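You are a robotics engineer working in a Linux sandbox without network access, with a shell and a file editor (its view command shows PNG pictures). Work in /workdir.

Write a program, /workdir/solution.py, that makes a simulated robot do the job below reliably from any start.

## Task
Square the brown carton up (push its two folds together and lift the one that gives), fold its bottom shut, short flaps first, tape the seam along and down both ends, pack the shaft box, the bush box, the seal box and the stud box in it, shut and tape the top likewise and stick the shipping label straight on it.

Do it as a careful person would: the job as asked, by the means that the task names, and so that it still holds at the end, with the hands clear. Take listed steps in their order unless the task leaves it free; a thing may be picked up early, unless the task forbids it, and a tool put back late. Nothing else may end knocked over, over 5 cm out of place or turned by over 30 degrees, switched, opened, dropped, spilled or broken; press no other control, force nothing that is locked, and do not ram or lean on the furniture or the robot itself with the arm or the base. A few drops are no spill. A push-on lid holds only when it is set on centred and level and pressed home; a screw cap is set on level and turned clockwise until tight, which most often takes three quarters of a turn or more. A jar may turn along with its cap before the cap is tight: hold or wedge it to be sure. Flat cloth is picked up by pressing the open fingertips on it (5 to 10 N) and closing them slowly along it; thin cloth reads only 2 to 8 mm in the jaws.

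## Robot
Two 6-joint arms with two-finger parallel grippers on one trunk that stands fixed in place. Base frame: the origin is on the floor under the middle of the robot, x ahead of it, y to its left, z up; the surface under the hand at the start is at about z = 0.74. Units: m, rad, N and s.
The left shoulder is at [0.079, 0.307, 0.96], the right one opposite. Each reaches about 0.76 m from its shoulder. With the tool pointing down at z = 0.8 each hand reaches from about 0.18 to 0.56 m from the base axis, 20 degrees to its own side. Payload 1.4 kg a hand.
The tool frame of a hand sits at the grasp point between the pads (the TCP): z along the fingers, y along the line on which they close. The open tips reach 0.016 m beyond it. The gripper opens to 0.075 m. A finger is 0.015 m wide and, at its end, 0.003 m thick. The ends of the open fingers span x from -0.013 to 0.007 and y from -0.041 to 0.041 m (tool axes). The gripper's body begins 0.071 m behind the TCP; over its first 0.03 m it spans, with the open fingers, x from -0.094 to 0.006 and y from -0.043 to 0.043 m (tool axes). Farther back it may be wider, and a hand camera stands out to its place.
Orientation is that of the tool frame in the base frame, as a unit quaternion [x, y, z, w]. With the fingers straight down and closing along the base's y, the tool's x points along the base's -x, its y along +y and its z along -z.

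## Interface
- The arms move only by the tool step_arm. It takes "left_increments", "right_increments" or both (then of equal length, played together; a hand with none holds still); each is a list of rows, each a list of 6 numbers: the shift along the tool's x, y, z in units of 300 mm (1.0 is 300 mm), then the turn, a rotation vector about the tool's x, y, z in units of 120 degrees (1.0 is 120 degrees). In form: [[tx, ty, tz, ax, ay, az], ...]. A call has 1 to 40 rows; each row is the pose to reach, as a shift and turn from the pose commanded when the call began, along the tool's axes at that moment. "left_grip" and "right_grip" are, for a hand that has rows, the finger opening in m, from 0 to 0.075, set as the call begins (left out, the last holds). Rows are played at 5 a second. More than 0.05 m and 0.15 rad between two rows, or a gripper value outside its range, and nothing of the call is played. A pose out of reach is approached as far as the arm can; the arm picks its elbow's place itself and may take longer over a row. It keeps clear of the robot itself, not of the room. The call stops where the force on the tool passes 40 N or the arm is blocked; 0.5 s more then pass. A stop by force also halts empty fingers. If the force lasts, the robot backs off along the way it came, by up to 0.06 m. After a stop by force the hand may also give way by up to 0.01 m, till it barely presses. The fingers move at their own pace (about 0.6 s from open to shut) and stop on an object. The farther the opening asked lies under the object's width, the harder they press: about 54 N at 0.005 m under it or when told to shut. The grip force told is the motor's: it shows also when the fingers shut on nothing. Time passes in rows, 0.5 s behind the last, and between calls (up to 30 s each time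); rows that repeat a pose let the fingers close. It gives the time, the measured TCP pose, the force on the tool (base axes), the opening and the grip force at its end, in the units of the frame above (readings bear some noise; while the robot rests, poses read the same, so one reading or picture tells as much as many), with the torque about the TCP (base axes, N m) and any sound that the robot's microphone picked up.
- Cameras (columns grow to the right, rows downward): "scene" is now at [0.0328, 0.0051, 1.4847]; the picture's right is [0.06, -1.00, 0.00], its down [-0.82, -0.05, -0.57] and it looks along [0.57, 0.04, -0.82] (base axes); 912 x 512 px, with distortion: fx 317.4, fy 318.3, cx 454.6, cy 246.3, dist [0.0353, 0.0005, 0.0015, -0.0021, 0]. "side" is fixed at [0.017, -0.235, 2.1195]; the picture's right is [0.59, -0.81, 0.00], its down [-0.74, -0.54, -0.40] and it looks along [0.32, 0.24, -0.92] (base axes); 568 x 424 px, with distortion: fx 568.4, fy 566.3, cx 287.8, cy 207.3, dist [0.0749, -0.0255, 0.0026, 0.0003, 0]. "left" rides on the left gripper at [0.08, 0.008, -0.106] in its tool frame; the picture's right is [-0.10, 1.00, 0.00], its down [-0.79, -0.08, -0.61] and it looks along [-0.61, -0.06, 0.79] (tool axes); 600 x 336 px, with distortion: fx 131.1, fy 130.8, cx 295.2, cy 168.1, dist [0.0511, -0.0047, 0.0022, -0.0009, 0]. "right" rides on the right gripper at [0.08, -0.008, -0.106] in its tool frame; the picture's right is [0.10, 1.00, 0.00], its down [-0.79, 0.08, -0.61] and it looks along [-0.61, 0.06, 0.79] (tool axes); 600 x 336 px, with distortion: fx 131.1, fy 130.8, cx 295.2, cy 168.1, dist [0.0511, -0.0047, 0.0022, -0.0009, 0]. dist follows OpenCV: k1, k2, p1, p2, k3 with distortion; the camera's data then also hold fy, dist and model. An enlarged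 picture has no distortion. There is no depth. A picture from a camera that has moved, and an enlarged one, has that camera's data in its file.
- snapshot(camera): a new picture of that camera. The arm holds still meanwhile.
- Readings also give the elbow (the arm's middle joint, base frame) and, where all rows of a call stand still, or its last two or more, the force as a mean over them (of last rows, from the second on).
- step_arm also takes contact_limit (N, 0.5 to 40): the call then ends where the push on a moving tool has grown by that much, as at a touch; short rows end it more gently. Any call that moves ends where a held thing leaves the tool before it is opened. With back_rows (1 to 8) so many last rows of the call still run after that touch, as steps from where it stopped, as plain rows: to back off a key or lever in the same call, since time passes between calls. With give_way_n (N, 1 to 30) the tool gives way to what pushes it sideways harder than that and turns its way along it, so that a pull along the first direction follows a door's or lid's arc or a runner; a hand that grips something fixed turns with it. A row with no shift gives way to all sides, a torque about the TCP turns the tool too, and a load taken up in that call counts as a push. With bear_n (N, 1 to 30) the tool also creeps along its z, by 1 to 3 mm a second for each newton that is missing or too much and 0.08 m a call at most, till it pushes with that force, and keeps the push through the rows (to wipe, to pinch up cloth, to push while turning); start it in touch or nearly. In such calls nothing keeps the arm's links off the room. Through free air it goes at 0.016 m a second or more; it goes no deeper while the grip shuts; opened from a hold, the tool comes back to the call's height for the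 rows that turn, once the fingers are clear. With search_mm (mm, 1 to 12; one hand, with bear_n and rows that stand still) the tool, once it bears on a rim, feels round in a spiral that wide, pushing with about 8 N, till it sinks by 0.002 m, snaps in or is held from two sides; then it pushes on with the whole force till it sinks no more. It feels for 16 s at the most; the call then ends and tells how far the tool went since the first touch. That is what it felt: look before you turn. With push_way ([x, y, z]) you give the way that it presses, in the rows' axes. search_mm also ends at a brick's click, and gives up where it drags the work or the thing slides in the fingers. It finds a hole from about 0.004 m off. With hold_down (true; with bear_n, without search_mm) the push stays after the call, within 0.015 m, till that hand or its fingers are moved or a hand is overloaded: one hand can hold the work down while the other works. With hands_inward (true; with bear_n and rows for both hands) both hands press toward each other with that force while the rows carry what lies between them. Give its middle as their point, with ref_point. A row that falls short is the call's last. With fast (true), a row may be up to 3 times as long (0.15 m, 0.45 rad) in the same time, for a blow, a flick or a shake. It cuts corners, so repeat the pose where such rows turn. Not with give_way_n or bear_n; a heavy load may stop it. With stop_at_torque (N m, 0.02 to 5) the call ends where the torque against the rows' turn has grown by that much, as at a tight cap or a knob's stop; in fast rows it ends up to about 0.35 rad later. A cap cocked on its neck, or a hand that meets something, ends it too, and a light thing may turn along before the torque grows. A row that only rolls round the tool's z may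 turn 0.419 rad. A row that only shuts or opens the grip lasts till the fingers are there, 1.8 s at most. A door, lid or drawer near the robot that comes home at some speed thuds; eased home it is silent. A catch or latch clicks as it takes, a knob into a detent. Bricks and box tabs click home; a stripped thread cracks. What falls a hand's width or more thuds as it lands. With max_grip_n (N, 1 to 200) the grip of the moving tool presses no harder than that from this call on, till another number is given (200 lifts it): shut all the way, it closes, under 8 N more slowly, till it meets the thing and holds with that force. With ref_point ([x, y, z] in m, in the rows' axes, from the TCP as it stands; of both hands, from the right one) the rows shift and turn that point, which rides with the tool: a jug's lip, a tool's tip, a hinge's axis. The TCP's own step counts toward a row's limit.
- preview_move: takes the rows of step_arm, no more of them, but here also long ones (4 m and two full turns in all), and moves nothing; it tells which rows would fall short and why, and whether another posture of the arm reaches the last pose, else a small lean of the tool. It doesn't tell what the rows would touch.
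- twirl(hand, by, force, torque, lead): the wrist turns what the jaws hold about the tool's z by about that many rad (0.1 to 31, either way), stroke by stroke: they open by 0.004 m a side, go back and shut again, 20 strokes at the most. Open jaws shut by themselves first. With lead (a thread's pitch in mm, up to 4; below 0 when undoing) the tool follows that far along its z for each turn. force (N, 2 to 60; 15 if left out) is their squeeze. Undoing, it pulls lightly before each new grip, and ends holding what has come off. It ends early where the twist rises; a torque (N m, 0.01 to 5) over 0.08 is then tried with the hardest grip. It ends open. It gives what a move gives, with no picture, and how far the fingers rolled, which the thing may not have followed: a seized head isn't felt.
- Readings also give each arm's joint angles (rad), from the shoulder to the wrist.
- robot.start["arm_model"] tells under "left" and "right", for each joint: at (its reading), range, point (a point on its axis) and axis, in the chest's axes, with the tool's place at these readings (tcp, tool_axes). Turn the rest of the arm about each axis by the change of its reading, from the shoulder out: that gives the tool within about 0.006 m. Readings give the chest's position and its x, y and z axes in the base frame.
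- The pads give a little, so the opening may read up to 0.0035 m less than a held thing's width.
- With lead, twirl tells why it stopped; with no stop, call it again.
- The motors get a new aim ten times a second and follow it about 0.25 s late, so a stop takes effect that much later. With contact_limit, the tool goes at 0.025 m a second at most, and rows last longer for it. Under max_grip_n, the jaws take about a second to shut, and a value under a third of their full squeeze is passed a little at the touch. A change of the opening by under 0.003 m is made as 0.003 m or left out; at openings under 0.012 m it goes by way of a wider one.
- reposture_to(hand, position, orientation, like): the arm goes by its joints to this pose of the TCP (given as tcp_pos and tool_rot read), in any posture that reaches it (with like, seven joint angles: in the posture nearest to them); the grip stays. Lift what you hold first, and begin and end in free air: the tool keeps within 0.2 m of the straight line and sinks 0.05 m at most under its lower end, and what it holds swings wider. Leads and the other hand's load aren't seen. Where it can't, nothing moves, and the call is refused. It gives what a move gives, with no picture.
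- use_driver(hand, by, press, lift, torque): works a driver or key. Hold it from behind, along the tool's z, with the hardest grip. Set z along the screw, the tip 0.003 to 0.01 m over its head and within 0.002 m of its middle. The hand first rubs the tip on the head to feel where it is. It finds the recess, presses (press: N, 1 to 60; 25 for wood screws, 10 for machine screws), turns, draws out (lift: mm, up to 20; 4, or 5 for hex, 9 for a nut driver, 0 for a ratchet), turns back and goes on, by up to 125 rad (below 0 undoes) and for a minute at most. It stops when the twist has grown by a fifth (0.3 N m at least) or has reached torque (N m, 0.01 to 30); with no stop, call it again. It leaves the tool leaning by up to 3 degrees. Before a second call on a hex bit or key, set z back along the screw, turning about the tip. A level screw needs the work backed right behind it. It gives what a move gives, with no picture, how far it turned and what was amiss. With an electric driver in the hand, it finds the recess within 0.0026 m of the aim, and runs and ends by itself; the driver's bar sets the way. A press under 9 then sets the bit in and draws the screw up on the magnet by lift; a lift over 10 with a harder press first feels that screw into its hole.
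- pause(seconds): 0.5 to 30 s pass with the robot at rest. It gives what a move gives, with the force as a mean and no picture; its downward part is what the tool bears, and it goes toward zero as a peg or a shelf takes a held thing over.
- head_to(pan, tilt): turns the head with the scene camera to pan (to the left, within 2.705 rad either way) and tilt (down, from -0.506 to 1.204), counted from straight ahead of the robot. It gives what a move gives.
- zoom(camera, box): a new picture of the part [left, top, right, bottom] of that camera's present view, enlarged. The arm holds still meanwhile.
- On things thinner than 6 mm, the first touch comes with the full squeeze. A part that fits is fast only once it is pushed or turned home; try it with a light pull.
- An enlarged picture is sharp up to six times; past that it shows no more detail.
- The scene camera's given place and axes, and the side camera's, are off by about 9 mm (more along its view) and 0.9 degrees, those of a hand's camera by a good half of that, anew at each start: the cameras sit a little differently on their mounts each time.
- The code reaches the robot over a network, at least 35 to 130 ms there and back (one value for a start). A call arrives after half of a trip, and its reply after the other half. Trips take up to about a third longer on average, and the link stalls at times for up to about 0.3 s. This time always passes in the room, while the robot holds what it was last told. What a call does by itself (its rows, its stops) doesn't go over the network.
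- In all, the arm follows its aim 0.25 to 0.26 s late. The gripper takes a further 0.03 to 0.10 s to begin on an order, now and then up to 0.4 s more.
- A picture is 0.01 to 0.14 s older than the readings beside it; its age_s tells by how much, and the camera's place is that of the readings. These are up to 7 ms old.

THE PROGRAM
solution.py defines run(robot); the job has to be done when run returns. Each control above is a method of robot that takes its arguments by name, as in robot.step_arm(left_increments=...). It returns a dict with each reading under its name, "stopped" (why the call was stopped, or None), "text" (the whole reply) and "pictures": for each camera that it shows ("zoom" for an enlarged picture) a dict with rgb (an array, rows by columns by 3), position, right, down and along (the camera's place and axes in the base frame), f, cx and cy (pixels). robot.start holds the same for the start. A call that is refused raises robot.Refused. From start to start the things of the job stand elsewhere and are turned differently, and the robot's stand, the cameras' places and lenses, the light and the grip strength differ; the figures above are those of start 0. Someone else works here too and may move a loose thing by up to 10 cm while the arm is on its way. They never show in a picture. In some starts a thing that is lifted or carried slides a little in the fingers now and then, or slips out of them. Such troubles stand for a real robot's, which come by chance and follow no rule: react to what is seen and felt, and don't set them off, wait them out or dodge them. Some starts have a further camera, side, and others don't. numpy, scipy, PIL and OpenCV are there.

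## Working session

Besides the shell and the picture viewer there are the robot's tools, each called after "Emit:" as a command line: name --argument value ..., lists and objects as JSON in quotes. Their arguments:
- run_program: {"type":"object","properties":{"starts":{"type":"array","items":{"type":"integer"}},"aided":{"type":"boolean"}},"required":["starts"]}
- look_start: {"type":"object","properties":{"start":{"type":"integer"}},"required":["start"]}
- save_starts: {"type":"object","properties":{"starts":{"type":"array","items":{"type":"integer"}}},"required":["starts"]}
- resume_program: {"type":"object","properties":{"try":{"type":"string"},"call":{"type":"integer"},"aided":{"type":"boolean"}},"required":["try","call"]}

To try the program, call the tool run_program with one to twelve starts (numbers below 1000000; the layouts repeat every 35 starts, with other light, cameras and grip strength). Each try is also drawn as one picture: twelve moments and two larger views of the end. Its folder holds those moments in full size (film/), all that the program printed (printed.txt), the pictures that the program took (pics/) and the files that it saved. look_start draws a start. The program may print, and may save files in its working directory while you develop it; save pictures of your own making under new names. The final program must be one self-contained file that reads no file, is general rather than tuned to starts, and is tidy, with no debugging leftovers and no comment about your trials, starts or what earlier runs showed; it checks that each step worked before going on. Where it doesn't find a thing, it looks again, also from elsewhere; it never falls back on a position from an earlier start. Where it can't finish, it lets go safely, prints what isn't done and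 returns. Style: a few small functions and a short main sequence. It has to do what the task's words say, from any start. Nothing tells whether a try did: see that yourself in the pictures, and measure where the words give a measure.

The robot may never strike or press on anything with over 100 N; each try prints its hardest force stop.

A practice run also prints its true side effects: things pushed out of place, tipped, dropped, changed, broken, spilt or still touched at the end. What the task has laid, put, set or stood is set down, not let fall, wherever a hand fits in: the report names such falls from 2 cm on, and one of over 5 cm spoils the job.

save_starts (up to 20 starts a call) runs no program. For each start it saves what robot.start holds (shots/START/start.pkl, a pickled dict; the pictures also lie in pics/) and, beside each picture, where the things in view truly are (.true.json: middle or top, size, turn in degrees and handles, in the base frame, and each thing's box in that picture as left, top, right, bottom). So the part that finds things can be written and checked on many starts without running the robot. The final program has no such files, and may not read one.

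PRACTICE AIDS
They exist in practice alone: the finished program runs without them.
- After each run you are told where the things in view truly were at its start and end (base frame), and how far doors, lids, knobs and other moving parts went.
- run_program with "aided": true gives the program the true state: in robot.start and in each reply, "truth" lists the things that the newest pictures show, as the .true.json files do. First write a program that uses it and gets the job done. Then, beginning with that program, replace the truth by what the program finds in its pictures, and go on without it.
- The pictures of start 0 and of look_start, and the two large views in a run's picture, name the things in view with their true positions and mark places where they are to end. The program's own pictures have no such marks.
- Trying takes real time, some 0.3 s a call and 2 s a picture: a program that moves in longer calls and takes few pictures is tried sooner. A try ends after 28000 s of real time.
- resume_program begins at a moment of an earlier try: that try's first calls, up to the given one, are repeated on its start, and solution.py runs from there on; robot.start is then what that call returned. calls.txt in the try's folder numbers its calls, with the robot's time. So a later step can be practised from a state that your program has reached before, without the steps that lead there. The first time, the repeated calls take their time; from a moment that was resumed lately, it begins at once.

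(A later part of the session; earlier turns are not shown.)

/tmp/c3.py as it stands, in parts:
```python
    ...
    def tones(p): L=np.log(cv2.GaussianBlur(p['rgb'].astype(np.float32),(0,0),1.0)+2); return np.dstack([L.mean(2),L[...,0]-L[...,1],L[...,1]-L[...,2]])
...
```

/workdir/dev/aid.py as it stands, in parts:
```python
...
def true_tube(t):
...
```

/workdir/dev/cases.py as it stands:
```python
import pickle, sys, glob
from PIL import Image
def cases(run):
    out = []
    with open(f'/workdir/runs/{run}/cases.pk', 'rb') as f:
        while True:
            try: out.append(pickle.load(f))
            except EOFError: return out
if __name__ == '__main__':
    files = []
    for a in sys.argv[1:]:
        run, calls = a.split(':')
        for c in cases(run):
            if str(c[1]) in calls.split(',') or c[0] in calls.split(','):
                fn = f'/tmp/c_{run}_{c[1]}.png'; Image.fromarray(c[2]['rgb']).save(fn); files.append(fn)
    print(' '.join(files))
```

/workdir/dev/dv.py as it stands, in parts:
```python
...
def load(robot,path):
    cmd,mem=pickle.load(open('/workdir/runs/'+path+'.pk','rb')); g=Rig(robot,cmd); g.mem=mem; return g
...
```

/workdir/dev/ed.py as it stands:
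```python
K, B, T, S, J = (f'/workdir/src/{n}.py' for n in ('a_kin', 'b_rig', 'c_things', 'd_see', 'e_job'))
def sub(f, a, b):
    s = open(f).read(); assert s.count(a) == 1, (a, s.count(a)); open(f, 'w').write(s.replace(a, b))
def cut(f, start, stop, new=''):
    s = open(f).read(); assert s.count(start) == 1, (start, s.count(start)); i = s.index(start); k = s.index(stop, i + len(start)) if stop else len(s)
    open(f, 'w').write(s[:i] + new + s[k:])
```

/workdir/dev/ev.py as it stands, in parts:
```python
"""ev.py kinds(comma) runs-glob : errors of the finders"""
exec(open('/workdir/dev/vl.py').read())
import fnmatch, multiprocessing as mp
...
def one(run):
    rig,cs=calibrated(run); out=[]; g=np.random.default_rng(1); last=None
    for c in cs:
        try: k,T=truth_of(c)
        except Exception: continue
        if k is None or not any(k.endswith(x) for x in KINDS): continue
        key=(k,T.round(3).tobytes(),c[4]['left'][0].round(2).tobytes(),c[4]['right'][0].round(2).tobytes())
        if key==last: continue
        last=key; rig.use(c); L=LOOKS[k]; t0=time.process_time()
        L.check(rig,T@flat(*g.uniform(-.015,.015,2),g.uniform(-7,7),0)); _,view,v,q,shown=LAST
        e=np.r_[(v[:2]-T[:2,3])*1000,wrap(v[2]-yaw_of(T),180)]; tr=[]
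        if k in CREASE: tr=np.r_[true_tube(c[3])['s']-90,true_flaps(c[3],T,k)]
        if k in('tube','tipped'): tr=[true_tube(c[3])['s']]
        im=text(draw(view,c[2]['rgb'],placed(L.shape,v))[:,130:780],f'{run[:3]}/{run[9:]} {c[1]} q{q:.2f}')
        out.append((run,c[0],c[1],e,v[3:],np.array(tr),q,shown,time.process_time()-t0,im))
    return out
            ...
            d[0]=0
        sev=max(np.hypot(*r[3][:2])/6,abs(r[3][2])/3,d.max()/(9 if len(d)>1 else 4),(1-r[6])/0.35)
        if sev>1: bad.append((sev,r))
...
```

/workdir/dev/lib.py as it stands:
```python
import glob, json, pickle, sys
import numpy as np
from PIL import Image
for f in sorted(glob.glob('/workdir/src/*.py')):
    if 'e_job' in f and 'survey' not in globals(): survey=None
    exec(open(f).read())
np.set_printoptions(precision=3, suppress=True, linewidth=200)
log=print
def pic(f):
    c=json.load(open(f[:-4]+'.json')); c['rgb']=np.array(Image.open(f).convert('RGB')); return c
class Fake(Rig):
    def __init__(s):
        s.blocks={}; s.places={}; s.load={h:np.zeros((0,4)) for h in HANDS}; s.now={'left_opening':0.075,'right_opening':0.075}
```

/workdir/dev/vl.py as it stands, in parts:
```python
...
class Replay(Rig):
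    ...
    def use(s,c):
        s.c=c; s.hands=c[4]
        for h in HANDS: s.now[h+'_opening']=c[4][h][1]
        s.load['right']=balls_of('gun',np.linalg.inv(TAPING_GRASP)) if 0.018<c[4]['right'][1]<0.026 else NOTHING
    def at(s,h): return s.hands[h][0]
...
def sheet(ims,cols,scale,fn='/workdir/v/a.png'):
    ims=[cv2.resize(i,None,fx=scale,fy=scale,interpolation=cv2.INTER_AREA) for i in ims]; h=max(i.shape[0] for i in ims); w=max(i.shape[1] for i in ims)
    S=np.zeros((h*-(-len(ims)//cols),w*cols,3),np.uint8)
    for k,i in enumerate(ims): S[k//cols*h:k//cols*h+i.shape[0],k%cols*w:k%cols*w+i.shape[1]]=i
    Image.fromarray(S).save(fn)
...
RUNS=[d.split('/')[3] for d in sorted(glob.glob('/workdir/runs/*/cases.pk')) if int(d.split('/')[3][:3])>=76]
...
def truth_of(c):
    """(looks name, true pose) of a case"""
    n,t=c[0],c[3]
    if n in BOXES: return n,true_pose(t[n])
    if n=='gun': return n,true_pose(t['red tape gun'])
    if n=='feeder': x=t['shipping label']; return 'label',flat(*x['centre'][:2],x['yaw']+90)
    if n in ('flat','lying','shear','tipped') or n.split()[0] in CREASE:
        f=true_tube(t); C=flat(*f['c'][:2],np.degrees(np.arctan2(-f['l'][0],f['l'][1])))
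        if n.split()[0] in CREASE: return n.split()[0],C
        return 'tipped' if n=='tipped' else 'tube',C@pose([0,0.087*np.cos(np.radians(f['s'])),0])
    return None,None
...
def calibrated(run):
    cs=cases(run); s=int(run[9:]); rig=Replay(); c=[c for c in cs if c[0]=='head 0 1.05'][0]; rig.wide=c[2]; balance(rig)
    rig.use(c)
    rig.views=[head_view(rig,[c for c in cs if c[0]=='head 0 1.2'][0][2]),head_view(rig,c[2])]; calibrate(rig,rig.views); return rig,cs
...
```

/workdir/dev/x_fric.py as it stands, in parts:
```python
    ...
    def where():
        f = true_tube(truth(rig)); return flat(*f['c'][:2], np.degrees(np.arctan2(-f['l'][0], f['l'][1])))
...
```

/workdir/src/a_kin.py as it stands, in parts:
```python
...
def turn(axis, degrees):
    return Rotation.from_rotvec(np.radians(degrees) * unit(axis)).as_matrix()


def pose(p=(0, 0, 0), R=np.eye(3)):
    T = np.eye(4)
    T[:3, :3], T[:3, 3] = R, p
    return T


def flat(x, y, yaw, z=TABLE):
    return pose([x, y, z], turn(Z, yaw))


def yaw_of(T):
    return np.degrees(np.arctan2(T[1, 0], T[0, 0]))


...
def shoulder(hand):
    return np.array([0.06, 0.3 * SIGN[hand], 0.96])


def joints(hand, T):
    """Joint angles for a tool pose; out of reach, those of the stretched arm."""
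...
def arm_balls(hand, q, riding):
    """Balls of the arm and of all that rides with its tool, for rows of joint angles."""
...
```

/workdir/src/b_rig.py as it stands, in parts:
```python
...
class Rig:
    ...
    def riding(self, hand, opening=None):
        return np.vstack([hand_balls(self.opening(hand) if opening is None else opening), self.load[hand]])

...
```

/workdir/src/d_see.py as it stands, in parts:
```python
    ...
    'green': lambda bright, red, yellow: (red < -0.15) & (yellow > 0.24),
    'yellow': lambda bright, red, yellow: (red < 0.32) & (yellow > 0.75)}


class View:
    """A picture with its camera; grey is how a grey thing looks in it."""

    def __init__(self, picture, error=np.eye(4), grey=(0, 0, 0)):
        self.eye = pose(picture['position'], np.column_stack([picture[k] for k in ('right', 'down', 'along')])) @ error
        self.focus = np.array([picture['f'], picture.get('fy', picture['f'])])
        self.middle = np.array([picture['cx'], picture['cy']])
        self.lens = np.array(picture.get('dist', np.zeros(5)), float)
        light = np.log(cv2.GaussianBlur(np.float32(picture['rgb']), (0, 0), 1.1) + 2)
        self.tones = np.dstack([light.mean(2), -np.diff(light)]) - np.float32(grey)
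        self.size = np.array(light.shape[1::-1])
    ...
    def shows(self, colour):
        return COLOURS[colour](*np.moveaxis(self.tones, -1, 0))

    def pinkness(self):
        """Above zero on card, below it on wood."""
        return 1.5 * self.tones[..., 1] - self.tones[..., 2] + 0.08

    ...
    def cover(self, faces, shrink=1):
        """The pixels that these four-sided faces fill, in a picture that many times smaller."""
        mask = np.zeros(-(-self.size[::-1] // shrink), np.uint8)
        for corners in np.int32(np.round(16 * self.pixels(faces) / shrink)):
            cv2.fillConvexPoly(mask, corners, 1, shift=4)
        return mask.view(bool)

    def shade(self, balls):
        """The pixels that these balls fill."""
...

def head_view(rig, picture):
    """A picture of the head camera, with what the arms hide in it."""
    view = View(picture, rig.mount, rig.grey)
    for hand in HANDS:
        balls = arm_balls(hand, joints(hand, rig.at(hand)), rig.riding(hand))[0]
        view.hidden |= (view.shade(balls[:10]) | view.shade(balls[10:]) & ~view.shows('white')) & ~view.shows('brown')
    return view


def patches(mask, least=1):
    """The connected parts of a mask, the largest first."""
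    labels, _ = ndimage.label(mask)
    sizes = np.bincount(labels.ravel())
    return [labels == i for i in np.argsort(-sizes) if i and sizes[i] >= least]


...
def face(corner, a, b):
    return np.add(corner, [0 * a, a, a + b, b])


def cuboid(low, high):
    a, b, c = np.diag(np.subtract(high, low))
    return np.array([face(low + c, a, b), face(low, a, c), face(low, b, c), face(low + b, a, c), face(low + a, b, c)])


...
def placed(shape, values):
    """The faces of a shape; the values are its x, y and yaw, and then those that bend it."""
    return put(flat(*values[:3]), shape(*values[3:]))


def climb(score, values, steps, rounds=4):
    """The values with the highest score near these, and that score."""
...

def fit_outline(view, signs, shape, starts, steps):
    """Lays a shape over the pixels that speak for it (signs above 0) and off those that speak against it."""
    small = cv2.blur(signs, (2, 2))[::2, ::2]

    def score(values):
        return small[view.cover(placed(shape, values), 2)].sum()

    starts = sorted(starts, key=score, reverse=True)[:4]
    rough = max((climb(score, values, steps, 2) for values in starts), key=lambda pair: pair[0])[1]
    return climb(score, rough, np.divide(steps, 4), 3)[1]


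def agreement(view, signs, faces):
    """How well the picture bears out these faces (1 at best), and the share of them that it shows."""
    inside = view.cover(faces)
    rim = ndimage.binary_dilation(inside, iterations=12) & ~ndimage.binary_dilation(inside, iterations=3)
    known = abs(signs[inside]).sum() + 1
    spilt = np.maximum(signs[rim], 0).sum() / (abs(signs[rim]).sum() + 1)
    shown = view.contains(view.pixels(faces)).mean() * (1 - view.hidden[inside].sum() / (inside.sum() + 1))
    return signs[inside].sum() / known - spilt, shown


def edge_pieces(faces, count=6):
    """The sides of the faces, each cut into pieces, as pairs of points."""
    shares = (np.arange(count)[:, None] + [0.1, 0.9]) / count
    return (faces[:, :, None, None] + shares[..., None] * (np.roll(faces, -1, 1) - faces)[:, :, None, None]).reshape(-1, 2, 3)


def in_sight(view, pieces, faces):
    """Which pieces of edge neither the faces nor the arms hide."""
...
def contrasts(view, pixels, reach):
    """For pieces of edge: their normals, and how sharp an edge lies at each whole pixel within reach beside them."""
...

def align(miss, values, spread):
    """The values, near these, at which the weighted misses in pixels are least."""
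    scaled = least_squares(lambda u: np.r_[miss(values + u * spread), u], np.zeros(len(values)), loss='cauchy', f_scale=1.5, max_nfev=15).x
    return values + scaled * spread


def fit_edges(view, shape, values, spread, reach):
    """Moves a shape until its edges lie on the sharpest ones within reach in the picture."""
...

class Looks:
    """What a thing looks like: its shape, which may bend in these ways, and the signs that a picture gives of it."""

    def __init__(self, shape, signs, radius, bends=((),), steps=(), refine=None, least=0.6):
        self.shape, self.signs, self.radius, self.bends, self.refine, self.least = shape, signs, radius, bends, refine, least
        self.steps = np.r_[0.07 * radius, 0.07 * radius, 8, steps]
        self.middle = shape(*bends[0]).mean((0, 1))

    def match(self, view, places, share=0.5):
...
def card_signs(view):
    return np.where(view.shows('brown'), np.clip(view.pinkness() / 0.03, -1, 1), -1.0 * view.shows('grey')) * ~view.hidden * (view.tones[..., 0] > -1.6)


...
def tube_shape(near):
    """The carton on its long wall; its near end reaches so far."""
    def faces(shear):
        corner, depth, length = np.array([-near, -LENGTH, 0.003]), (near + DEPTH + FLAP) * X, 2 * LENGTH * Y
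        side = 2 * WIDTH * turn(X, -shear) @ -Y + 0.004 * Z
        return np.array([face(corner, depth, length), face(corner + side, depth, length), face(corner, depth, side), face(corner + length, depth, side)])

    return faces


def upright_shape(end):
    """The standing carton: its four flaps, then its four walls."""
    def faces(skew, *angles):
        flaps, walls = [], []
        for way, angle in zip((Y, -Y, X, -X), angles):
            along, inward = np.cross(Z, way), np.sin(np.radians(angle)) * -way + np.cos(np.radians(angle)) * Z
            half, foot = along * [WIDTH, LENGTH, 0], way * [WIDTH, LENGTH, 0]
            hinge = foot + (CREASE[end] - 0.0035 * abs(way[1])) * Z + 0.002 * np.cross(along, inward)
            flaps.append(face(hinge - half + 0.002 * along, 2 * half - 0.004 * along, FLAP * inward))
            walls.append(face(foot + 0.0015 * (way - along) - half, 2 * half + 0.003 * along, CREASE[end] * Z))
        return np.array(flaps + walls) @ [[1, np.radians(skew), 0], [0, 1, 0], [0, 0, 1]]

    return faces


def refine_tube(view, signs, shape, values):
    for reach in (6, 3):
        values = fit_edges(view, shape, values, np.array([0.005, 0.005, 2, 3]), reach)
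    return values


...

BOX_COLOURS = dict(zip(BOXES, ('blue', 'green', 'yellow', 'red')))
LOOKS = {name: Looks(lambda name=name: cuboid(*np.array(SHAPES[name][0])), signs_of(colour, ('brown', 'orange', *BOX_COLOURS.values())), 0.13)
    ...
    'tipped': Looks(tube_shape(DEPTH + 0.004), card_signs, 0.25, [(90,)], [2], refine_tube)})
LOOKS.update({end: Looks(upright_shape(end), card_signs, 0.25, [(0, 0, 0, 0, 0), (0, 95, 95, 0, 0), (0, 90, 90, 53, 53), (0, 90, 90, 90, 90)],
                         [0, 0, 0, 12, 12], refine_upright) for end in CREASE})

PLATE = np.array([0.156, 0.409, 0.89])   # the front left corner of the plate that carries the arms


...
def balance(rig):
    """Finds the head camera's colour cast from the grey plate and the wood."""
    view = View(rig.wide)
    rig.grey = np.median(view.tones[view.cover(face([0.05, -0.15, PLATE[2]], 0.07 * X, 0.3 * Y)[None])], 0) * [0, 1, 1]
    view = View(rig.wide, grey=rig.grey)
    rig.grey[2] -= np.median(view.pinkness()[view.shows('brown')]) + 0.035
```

View /workdir/v/a.png

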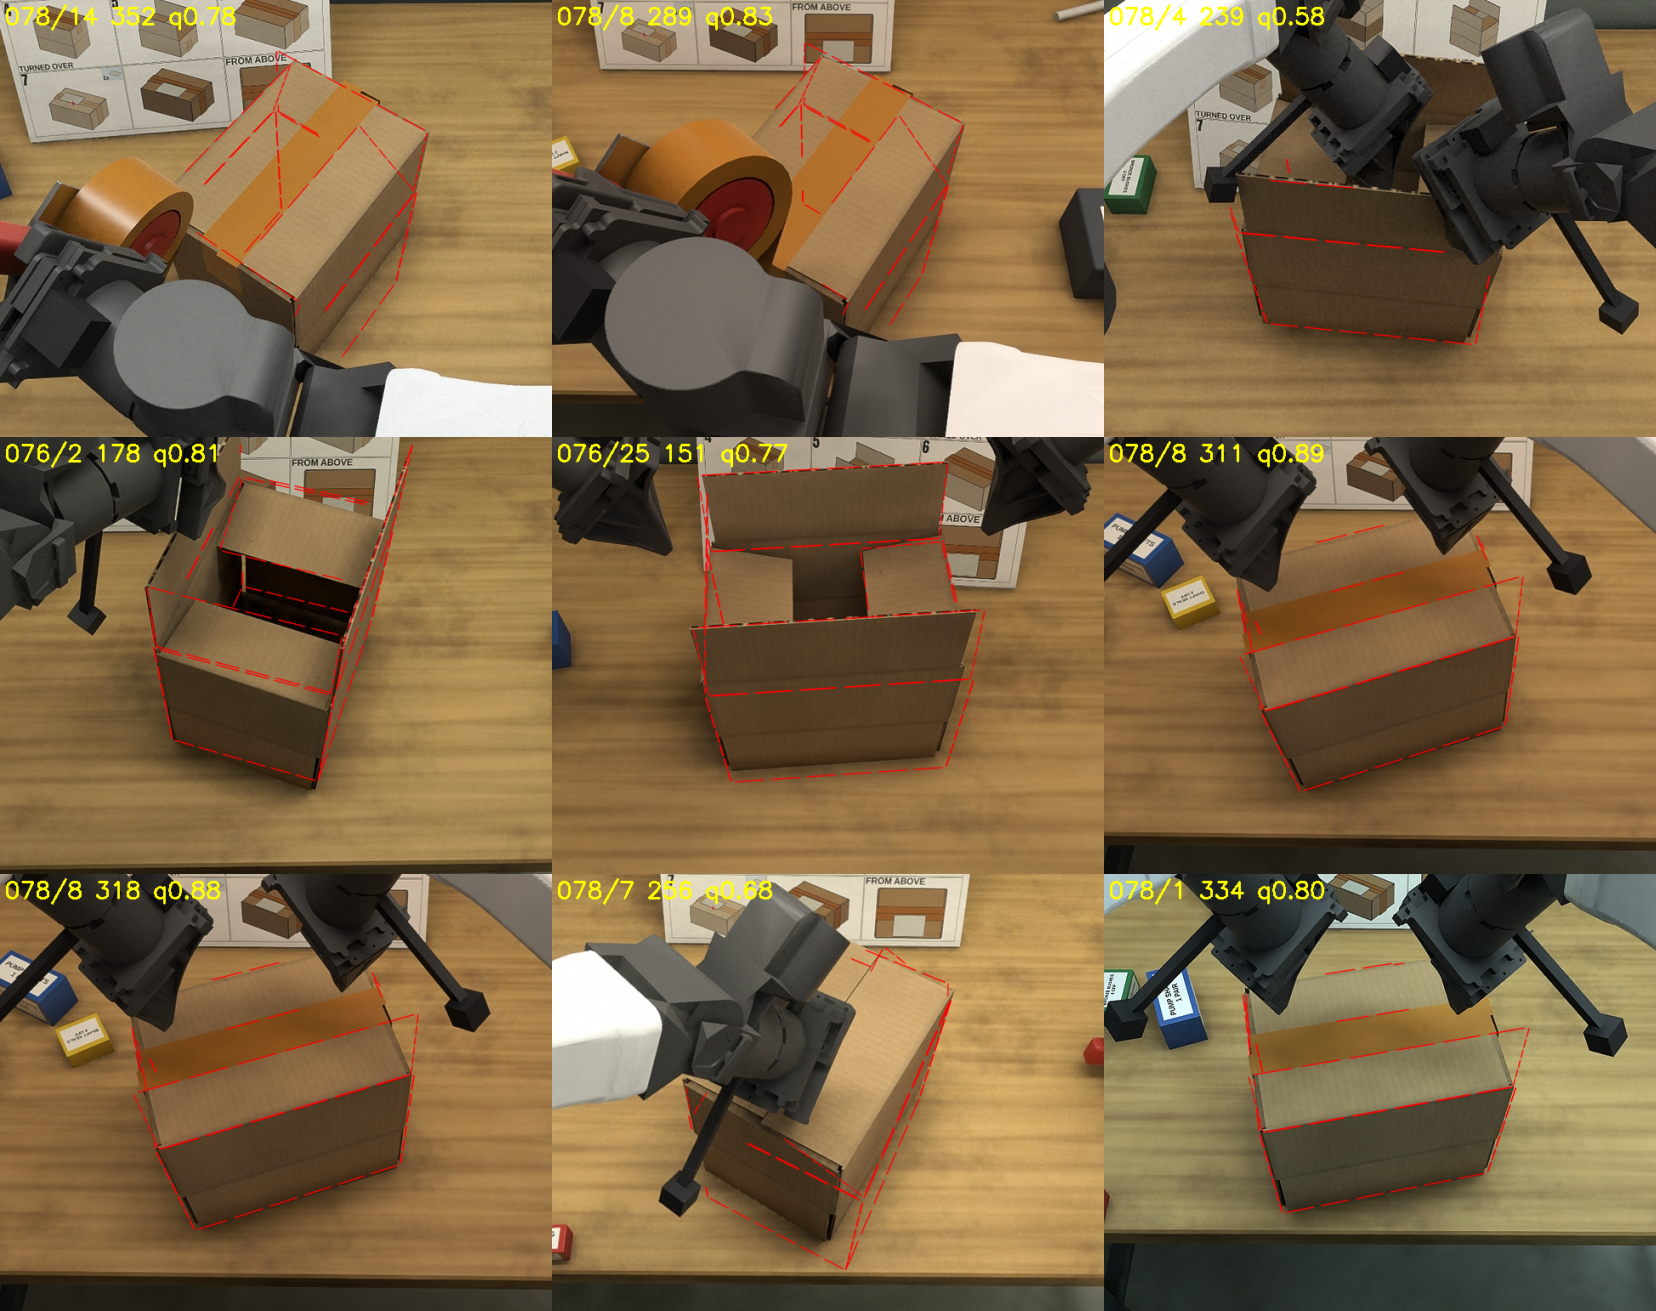

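```bash
cd /workdir && cat > /tmp/e1.py <<'EOF'
exec(open('/workdir/dev/ed.py').read())
cut(S, 'def align(miss', 'class Looks', '''def fit_edges(view, shape, values, spread, reach=22):
    """Moves a shape, by about this spread, so that most of its edges come to lie on sharp ones in the picture."""
    faces = placed(shape, values)
    seen = in_sight(view, edge_pieces(faces), faces)
    if seen.sum() < 6:
        return values
    pixels = view.pixels(edge_pieces(faces)[seen])
    normals, sharp = contrasts(view, pixels, reach)
    marks = sharp / (sharp + 0.12) * np.linalg.norm(pixels[:, 1] - pixels[:, 0], axis=1)[:, None] / 40
    slopes = np.array([((view.pixels(edge_pieces(placed(shape, values + move))[seen]) - pixels).mean(1) * normals).sum(1) for move in np.diag(spread)])
    chance, kept = np.random.default_rng(0), np.zeros((1, len(values)))
    for width in np.geomspace(1.2, 0.04, 14):
        guesses = chance.choice(kept, 1200) + chance.normal(0, width, (1200, len(values))) * (chance.random((1200, len(values))) < 0.6)
        offsets = np.clip(np.int32(guesses @ slopes + reach + 0.5), 0, 2 * reach)
        scores = ndimage.gaussian_filter1d(marks, 0.8 + 1.5 * width, axis=1)[np.arange(len(marks)), offsets].sum(1)
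        kept = guesses[np.argsort(0.25 * (guesses ** 2).sum(1) - scores)[:30]]
    return values + kept.mean(0) * spread


''')
cut(S, 'def refine_tube', 'BOX_COLOURS', '''def shut_shape(end):
    return lambda skew: cuboid(np.array([-WIDTH - 0.0015, -LENGTH - 0.0015, 0]), [WIDTH + 0.0015, LENGTH + 0.0015, CREASE[end] + 0.002]) @ skewed(skew)


def refine_walls(view, signs, shape, values):
    return fit_edges(view, shape, values, np.array([0.006, 0.006, 2, 3]))


def refine_upright(view, signs, shape, values):
    """Finds each flap's angle by where its edges show, the free one above all, and fits all edges."""
    def score(k, angle):
        faces = placed(shape, np.r_[values[:4 + k], angle, values[5 + k:]])
        pieces = edge_pieces(faces[k:k + 1])[6:]
        seen = in_sight(view, pieces, faces)
        pixels = view.pixels(pieces[seen])
        sharp = contrasts(view, pixels, 2)[1].max(1) if seen.any() else np.zeros(0)
        weights = np.linalg.norm(pixels[:, 1] - pixels[:, 0], axis=1) * np.repeat([0.3, 1, 0.3], 6)[seen]
        return weights @ (sharp / (sharp + 0.2) - 0.3) + 0.12 * small[view.cover(faces, 2)].sum() - 0.05 * abs(angle - values[4 + k])

    small = cv2.blur(signs, (2, 2))[::2, ::2]
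    values = fit_edges(view, shape, values, np.array([0.008, 0.008, 2, 3, 0.1, 0.1, 4, 4]))
    for _ in range(2):
        for k in (3, 2, 0, 1):
            values[4 + k] = max(np.arange(-12, 93 if k > 1 else 120, 3), key=lambda angle: score(k, angle))
        values = fit_edges(view, shape, values, np.array([0.005, 0.005, 2, 3, 4, 4, 4, 4]))
    return values


''')
sub(S, '''        return np.array(flaps + walls) @ [[1, np.radians(skew), 0], [0, 1, 0], [0, 0, 1]]
''', '''        return np.array(flaps + walls) @ skewed(skew)
''')
sub(S, '''def upright_shape(end):''', '''def skewed(degrees):
    return np.eye(3) + np.radians(degrees) * np.outer(X, Y)


def upright_shape(end):''')
s=open(S).read().replace('refine_tube','refine_walls'); open(S,'w').write(s)
cut(S, 'LOOKS.update({end: Looks', 'PLATE = ', '''for end in CREASE:
    LOOKS[end] = Looks(upright_shape(end), card_signs, 0.25, [(0, 0, 0, 0, 0), (0, 95, 95, 0, 0), (0, 90, 90, 0, 40), (0, 90, 90, 53, 53)], [0] * 5, refine_upright)
    LOOKS[end + ' shut'] = Looks(shut_shape(end), card_signs, 0.25, [(0,)], [0], refine_walls)

''')
sub(S, '''    return np.where(view.shows('brown'), np.clip(view.pinkness() / 0.03, -1, 1), -1.0 * view.shows('grey')) * ~view.hidden * (view.tones[..., 0] > -1.6)
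''','''    return np.where(view.shows('brown'), np.clip(view.pinkness() / 0.03, -1, 1), -1.0 * view.shows('grey')) * ~view.hidden * (view.tones[..., 0] > -1.6)
''')
s=open('/workdir/dev/vl.py').read().replace("if n.split()[0] in CREASE: return n.split()[0],C","if n.split()[0] in CREASE: return n if 'shut' in n else n.split()[0],C"); open('/workdir/dev/vl.py','w').write(s)
EOF
python3 /tmp/e1.py; time python3 dev/ev.py bottom,top,shut,tube '07[68]*' 2>&1 | tail -30
```

```text
bottom ajar 9 median [0.5 0.2 1.6] p90 [1.2 1.4 1.7] q [0.53 0.6  0.63] shown [1. 1. 1.] cpu 1.0
bottom open 89 median [-0.2 -0.5  1.4] p90 [3.7 1.8 2. ] q [0.56 0.62 0.75] shown [0.59 0.93 1.  ] cpu 1.0
bottom shut 51 median [-1.6  0.7  1.2] p90 [4.2 3.8 1.8] q [0.46 0.56 0.71] shown [0.46 0.7  0.94] cpu 0.1
flat 89 median [ 1.  -2.7  0.5] p90 [4.7 4.9 1.5] q [0.35 0.72 0.86] shown [0.88 0.92 1.  ] cpu 0.2
shear 32 median [-2.5 -0.7  0.1] p90 [ 3.9 10.5  0.6] q [0.69 0.72 0.86] shown [0.98 0.99 1.  ] cpu 0.2
105 bad
  078_start4 bottom open 239 [ 5.6  0.5 -1.8] [ -0.  -6. -12.   9.  -1.] [ -2. 101. 101.  10.  -2.] q 0.61 shown 0.59
  076_start19 shear 101 [-12.   72.9   0.3] [69.] [94.] q 0.69 shown 1.00
  076_start10 bottom open 266 [-13.7  32.7   3.7] [  2. 118.   8. -13.   0.] [-31.  12.   4.  -2. -23.] q 0.78 shown 0.99
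  076_start2 bottom open 178 [ 0.9 -0.1  1. ] [ -3.   9. 102.   4.   2.] [ -2. 101. 100.   1.   0.] q 0.79 shown 0.95
  076_start26 shear 185 [-7.8 38.6  0.4] [75.] [89.] q 0.92 shown 1.00
  078_start12 flat 22 [ 13.9 -11.  -10.3] [1.] [2.] q 0.65 shown 1.00
  076_start14 flat 106 [16.7 -4.9  1.8] [37.] [32.] q 0.37 shown 1.00
  078_start24 flat 22 [-7.  -5.7 -0.3] [13.] [2.] q 0.53 shown 1.00
  078_start7 bottom shut 256 [-13.7  -4.5   7.6] [0.] [] q 0.56 shown 0.70
  078_start19 bottom shut 296 [-2.7 -3.6 -7.3] [3.] [] q 0.46 shown 0.95
  076_start14 flat 118 [14.3  1.  -0. ] [42.] [40.] q 0.35 shown 1.00
  078_start19 bottom shut 289 [-2.2 -3.5 -7.1] [3.] [] q 0.46 shown 0.95
real	1m19.195s
user	2m10.239s
sys	0m3.389s
```

View /workdir/v/a.png

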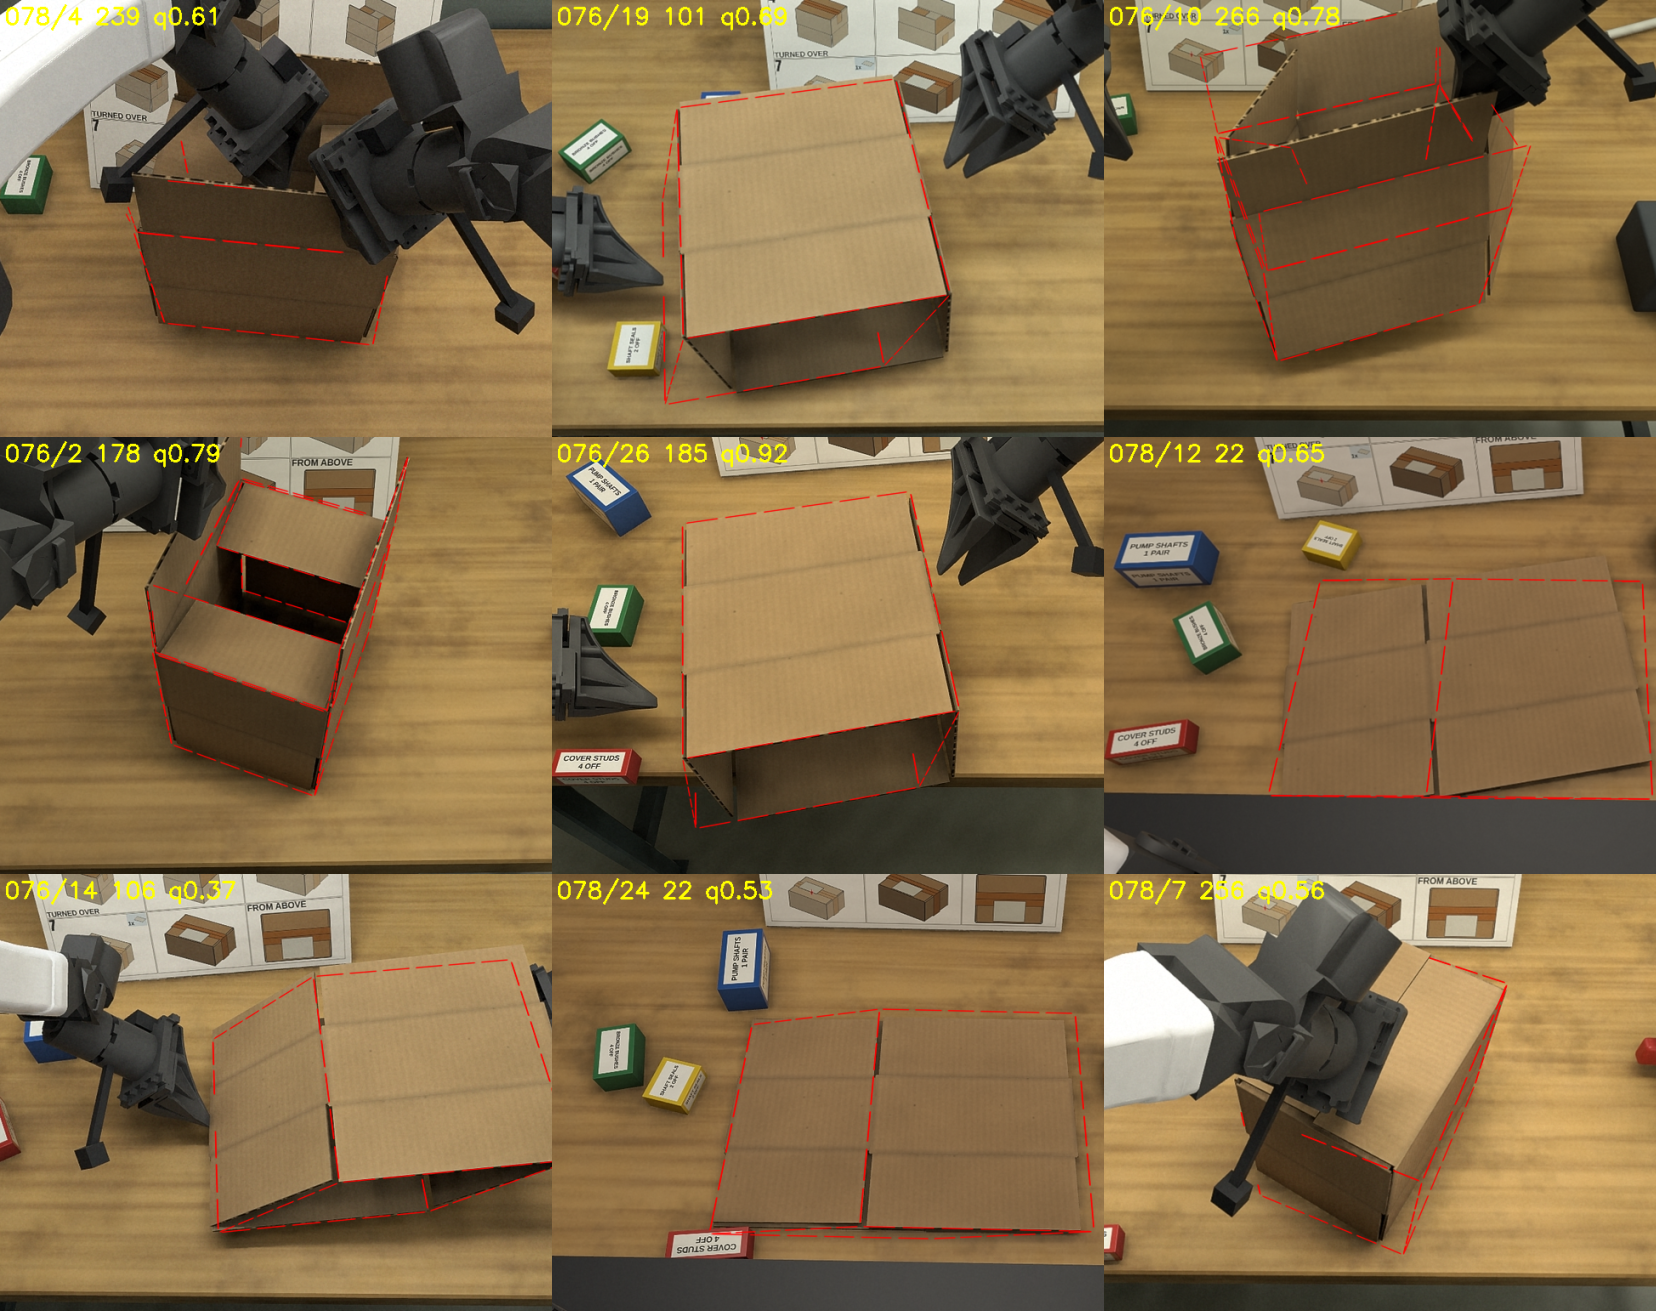

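```bash
cd /workdir && cat > /tmp/v1.py <<'EOF'
exec(open('/workdir/dev/vl.py').read())
ims=[]
for run,call in (('076_start19',101),('076_start26',185),('078_start12',22),('076_start14',106),('078_start24',22),('078_start7',256),('078_start19',289),('076_start2',178),('078_start14',352)):
    rig,cs=calibrated(run); c=[c for c in cs if c[1]==call][0]; rig.use(c); v=head_view(rig,c[2]); p=v.pinkness()
    im=np.uint8(np.clip(128+p/0.12*128,0,255)); im=np.dstack([im,im,im]); im[~v.shows('brown')]=(0,80,0); im[v.hidden]=(0,0,160); im[v.tones[...,0]<-1.6]=(120,0,0)
    ims.append(im[:,100:812])
sheet(ims,3,0.75)
EOF
python3 /tmp/v1.py
```

```text
(no output)
```

View /workdir/v/a.png

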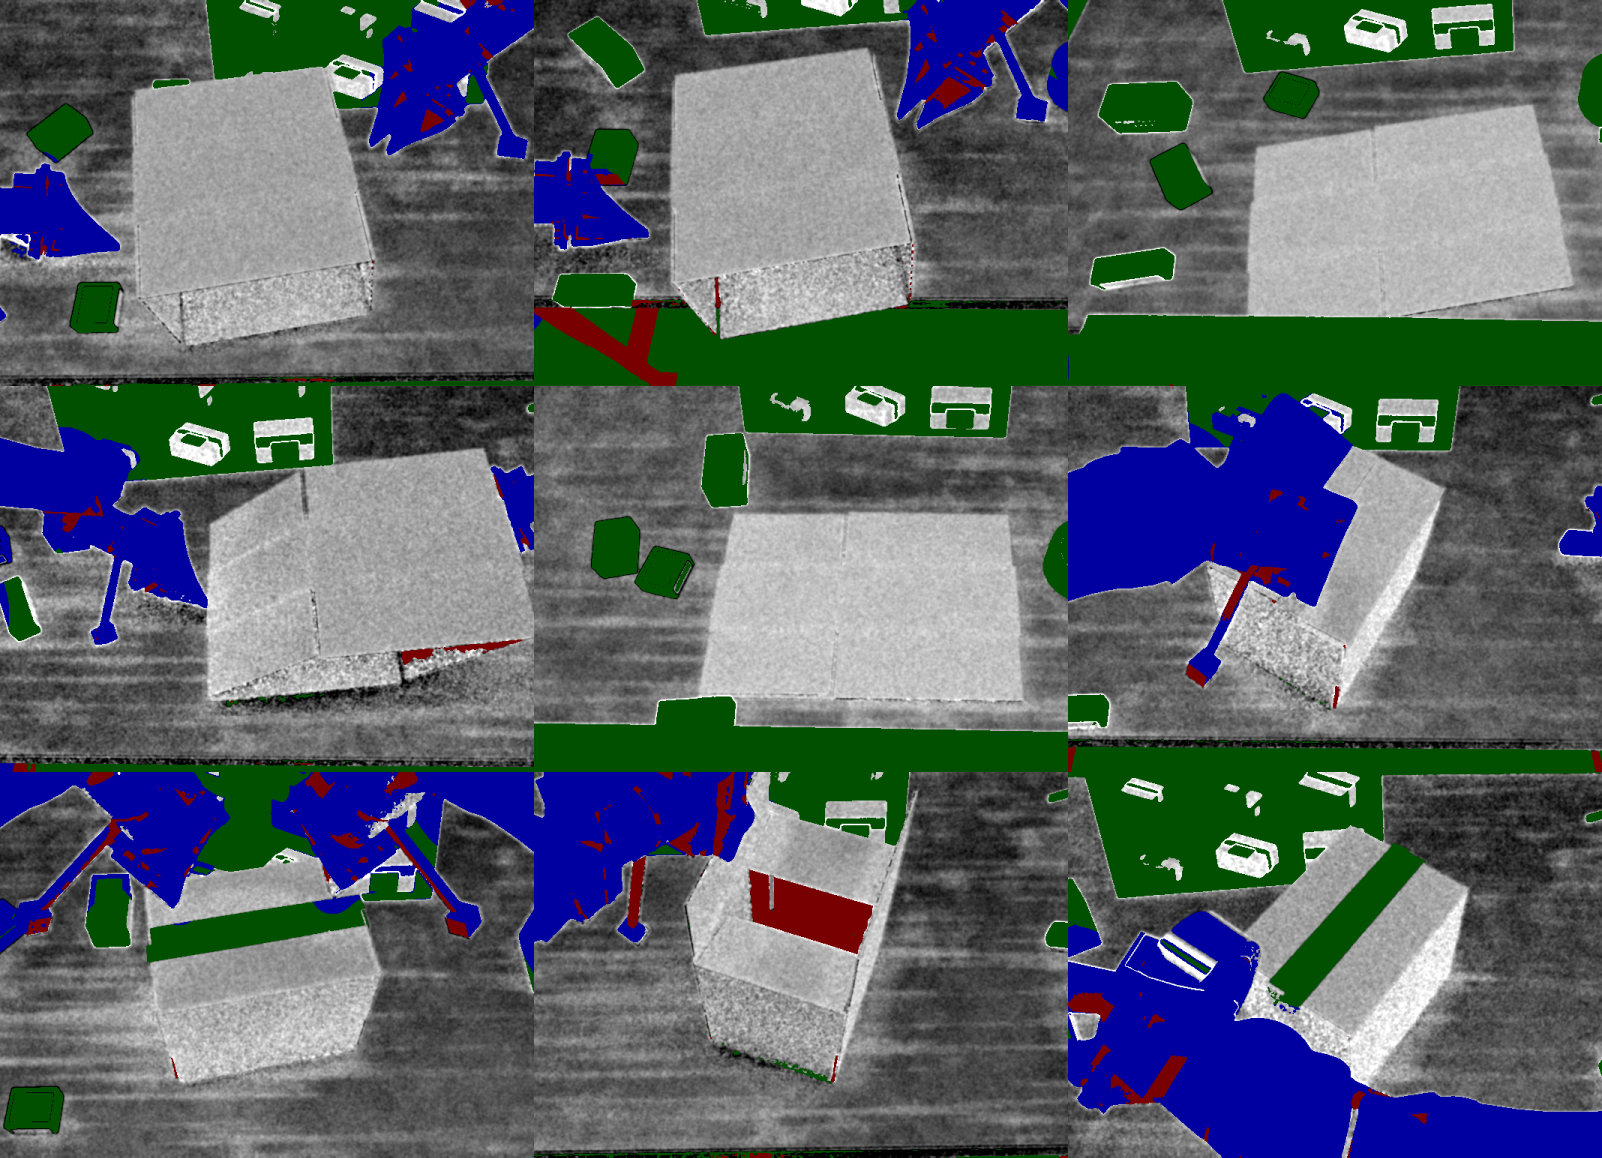

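```bash
cd /workdir && cat > /tmp/v1.py <<'EOF'
exec(open('/workdir/dev/vl.py').read())
import multiprocessing as mp
def one(run):
    rig,cs=calibrated(run); out=[]
    for c in cs:
        if c[0] not in ('flat','shear','bottom shut','bottom open'): continue
        k,T=truth_of(c); rig.use(c); v=head_view(rig,c[2]); p=cv2.blur(v.pinkness(),(5,5))
        if k=='tube': F=placed(LOOKS[k].shape,[*T[:2,3],yaw_of(T),true_tube(c[3])['s']])
        else: F=placed(LOOKS[k].shape,[*T[:2,3],yaw_of(T),0]+[0,0,0,0]*(k=='bottom'))
        m=v.cover(F); ins=ndimage.binary_erosion(m,iterations=12)&v.shows('brown')&~v.hidden; rim=ndimage.binary_dilation(m,iterations=50)&~ndimage.binary_dilation(m,iterations=14)&v.shows('brown')&~v.hidden
        out.append((c[0],np.r_[np.percentile(p[ins],[5,50]),np.percentile(p[rim],[50,90])]))
    return run,{k:np.median([o for n,o in out if n==k],0) for k in {n for n,_ in out}}
with mp.Pool(2) as P:
    for run,d in P.map(one,RUNS): print(run,*[f'{k[:8]} {(d[k]*1000).round()}' for k in sorted(d)])
EOF
python3 /tmp/v1.py
```

```text
076_start0 bottom o [ 32.  54. -21.  20.] flat [  8.  21. -55. -25.] shear [  7.  16. -36.  42.]
076_start1 flat [ 20.  29. -47. -19.]
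076_start10 bottom o [ -3.  58. -22.  41.] flat [ 35.  46. -49. -17.] shear [ 14.  38. -32.   2.]
076_start13 bottom o [ 14.  64. -42.  14.] flat [ 23.  31. -46. -27.] shear [ 24.  33. -42.  12.]
076_start14 flat [ 20.  35. -33.  -4.]
076_start19 bottom o [ 22.  51. -24.  39.] bottom s [20. 39. -8. 32.] flat [ 20.  29. -36.  -9.] shear [ 24.  34. -28.  20.]
076_start2 bottom o [ -5.  35. -28.   4.] bottom s [-13.  22. -14.  44.] flat [ 24.  38. -53. -17.] shear [  9.  30. -32.   8.]
076_start23 flat [ 22.  44. -53. -18.]
076_start25 bottom o [ 38.  66. -23.  32.] flat [ 41.  52. -37.  -6.] shear [ 22.  43. -15.  10.]
076_start26 bottom o [-25.  64. -36.   6.] flat [ 23.  33. -45. -20.] shear [ 26.  36. -54. -11.]
076_start3 bottom o [  7.  46. -24.  15.] flat [ 24.  35. -49.  -8.] shear [ 12.  26. -25.  51.]
076_start5 bottom o [ 13.  77. -32.  16.] flat [ 27.  34. -38. -10.] shear [ 29.  37. -34.  16.]
078_start1 bottom o [-18.  29. -30.  24.] bottom s [ 12.  32. -32.  17.] flat [ 21.  28. -48. -25.] shear [ 19.  31. -41.  40.]
078_start10 flat [ 34.  44. -50. -16.]
078_start12 flat [ 47.  54. -25.   4.]
078_start14 bottom o [ 24.  80. -27.  22.] bottom s [ 21.  54. -25.  28.] flat [ 20.  31. -36.  -7.] shear [ 23.  36. -22.  22.]
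078_start19 bottom o [ 21.  50. -23.  37.] bottom s [ 17.  39. -15.  33.] flat [ 20.  29. -38.  -9.] shear [ 24.  34. -30.  17.]
078_start21
078_start24 flat [ 51.  62. -22.  15.]
078_start26 bottom o [ 20.  73. -36.   6.] bottom s [ 12.  41. -41.  10.] flat [ 25.  33. -48. -24.] shear [ 25.  37. -56.  -1.]
078_start34 flat [ 30.  39. -44.  -6.]
078_start4 bottom o [  2.  43. -14.  25.] bottom s [ 11.  39. -14.  30.] flat [ 12.  27. -52. -12.] shear [  3.  18. -23.  16.]
078_start7 bottom o [ 18.  59. -24.  27.] bottom s [ 18.  41. -28.  32.] flat [ 31.  40. -31.  -5.] shear [ 31.  44. -26.  15.]
078_start8 bottom o [ 12.  47. -23.  16.] bottom s [ 10.  49. -23.  12.] flat [ 30.  43. -51. -12.] shear [ 18.  32. -29.  22.]
```

```bash
cd /workdir && cat > /tmp/e1.py <<'EOF'
exec(open('/workdir/dev/ed.py').read())
sub(S, '''    """Finds the head camera's colour cast from the grey plate and the wood."""''', '''    """Finds the head camera's colour cast from the grey plate and the flat carton, which is the pinkest of what is brown."""''')
sub(S, "    rig.grey[2] -= np.median(view.pinkness()[view.shows('brown')]) + 0.035", "    rig.grey[2] -= np.percentile(cv2.blur(view.pinkness(), (5, 5))[cv2.erode(np.uint8(view.shows('brown')), np.ones((7, 7))) > 0], 92) - 0.028")
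cut(S, 'def head_view', 'def patches', '''def head_view(rig, picture):
    """A picture of the head camera, with what the robot and its loads hide in it."""
    view = View(picture, rig.mount, rig.grey)
    view.hidden = view.cover(face(PLATE * [1, -1, 1] + 0.004 * X, -0.15 * X, 2 * PLATE[1] * Y)[None])
    for hand in HANDS:
        balls = arm_balls(hand, joints(hand, rig.at(hand)), rig.riding(hand))[0]
        dull = view.shows('grey') | view.shows('black')
        view.hidden |= dull & (view.shade(np.vstack([balls[:10], np.r_[shoulder(hand), 0.07]])) | view.shade(balls[10:]) & ~view.shows('white'))
        if len(rig.load[hand]):
            view.hidden |= view.shade(balls[-len(rig.load[hand]):]) & ~view.shows('brown')
    view.hidden = ndimage.binary_dilation(view.hidden, iterations=2)
    return view


''')
cut(S, 'def fit_outline', 'def agreement', '''def fit_outline(view, signs, shape, starts, steps):
    """Lays a shape over the pixels that speak for it (signs above 0) and off those that speak against it."""
    small = cv2.blur(signs, (2, 2))[::2, ::2]

    def score(values):
        return small[view.cover(placed(shape, values), 2)].sum()

    starts = sorted(starts, key=score, reverse=True)[:6]
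    rough = max((climb(score, values, steps, 3) for values in starts), key=lambda pair: pair[0])[1]
    return climb(score, rough, np.divide(steps, 4), 3)[1]


''')
sub(S, '''    """The carton on its long wall; its near end reaches so far."""
    def faces(shear):
        corner, depth, length = np.array([-near, -LENGTH, 0.003]), (near + DEPTH + FLAP) * X, 2 * LENGTH * Y
        side = 2 * WIDTH * turn(X, -shear) @ -Y + 0.004 * Z
''','''    """The carton on its long wall, in a frame under its upper wall; its near end reaches so far."""
    def faces(shear):
        depth, length, side = (near + DEPTH + FLAP) * X, 2 * LENGTH * Y, 2 * WIDTH * turn(X, -shear) @ -Y + 0.004 * Z
        corner = np.array([-near, -LENGTH - side[1], 0.003])
''')
sub(S, "0.25, [(0,), (45,), (90,)], [6], refine_walls)", "0.27, [(2,), (25,), (55,), (90,)], [6], refine_walls)")
sub(S, "np.clip(view.pinkness() / 0.03, -1, 1), -1.0 * view.shows('grey'))", "np.clip(view.pinkness() / 0.025, -1, 1), -1.0 * view.shows('grey'))")
s=open(S).read(); line="PLATE = np.array([0.156, 0.409, 0.89])   # the front left corner of the plate that carries the arms\n"
s=s.replace(line+'\n','').replace("\n\nclass View:", "\n"+line+"\n\nclass View:",1).replace("yellow > 0.75)}\n\nPLATE","yellow > 0.75)}\nPLATE"); open(S,'w').write(s)
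s=open('/workdir/dev/vl.py').read().replace("C@pose([0,0.087*np.cos(np.radians(f['s'])),0])","C@pose([0,-0.087*np.cos(np.radians(f['s'])),0])"); open('/workdir/dev/vl.py','w').write(s)
s=open('/workdir/dev/ev.py').read().replace("        e=np.r_[(v[:2]-T[:2,3])*1000","""        if k=='tube':
            T=T@pose([0,0.174*np.cos(np.radians(true_tube(c[3])['s'])),0]); w=(flat(*v[:3])@pose([0,0.174*np.cos(np.radians(v[3])),0]))[:2,3]
        else: w=v[:2]
        e=np.r_[(w-T[:2,3])*1000""").replace("abs(r[3][2])/3","abs(r[3][2]-1)/3"); open('/workdir/dev/ev.py','w').write(s)
EOF
python3 /tmp/e1.py; time python3 dev/ev.py bottom,top,shut,tube '07[68]*' 2>&1 | tail -30
```

```text
bottom ajar 9 median [0.3 0.6 1.5] p90 [1.4 1.3 1.7] q [0.47 0.51 0.68] shown [1. 1. 1.] cpu 1.0
bottom open 89 median [-0.4 -0.5  1.4] p90 [3.6 1.9 1.8] q [0.51 0.65 0.77] shown [0.51 0.9  1.  ] cpu 1.0
bottom shut 51 median [-1.4  0.8  1.3] p90 [4.6 3.6 2. ] q [0.43 0.52 0.73] shown [0.49 0.64 0.94] cpu 0.1
flat 89 median [ 0.5 -3.1  0.2] p90 [5.1 4.6 1.3] q [0.41 0.78 0.89] shown [0.88 0.91 1.  ] cpu 0.2
shear 32 median [-2.4 -1.4  0. ] p90 [ 6.3 27.1  0.6] q [0.66 0.76 0.84] shown [0.98 0.98 1.  ] cpu 0.2
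92 bad
  076_start10 bottom open 266 [-13.5  32.6   3.8] [  2. 118.   9. -13.   0.] [-31.  12.   4.  -2. -23.] q 0.76 shown 0.96
  076_start10 shear 208 [-10.9  61.5   0.5] [72.] [94.] q 0.84 shown 1.00
  076_start2 bottom open 178 [ 0.7 -0.2  1.1] [ -3.   9. 101.   3.   2.] [ -2. 101. 100.   1.   0.] q 0.77 shown 0.94
  078_start1 shear 138 [-3.2 43.2 -0.3] [79.] [94.] q 0.87 shown 1.00
  078_start4 bottom open 239 [ 5.1  3.5 -1.7] [-0. 90. 90.  9. 62.] [ -2. 101. 101.  10.  -2.] q 0.62 shown 0.51
  076_start26 shear 185 [-7.3 30.3  0.2] [78.] [89.] q 0.92 shown 1.00
  078_start26 shear 165 [-6.7 27.7  0.1] [75.] [85.] q 0.92 shown 1.00
  078_start19 shear 101 [-6.5 21.7 -0.3] [86.] [93.] q 0.76 shown 1.00
  076_start14 flat 106 [19.9  0.8  0.4] [36.] [32.] q 0.53 shown 1.00
  078_start19 bottom shut 296 [-2.7 -3.6 -7.3] [3.] [] q 0.47 shown 0.95
  078_start19 bottom shut 289 [-2.2 -3.5 -7.1] [3.] [] q 0.47 shown 0.95
  076_start2 flat 51 [ 5.7 -6.3  0. ] [-8.] [2.] q 0.78 shown 1.00
real	1m23.866s
user	2m21.896s
sys	0m2.626s
```

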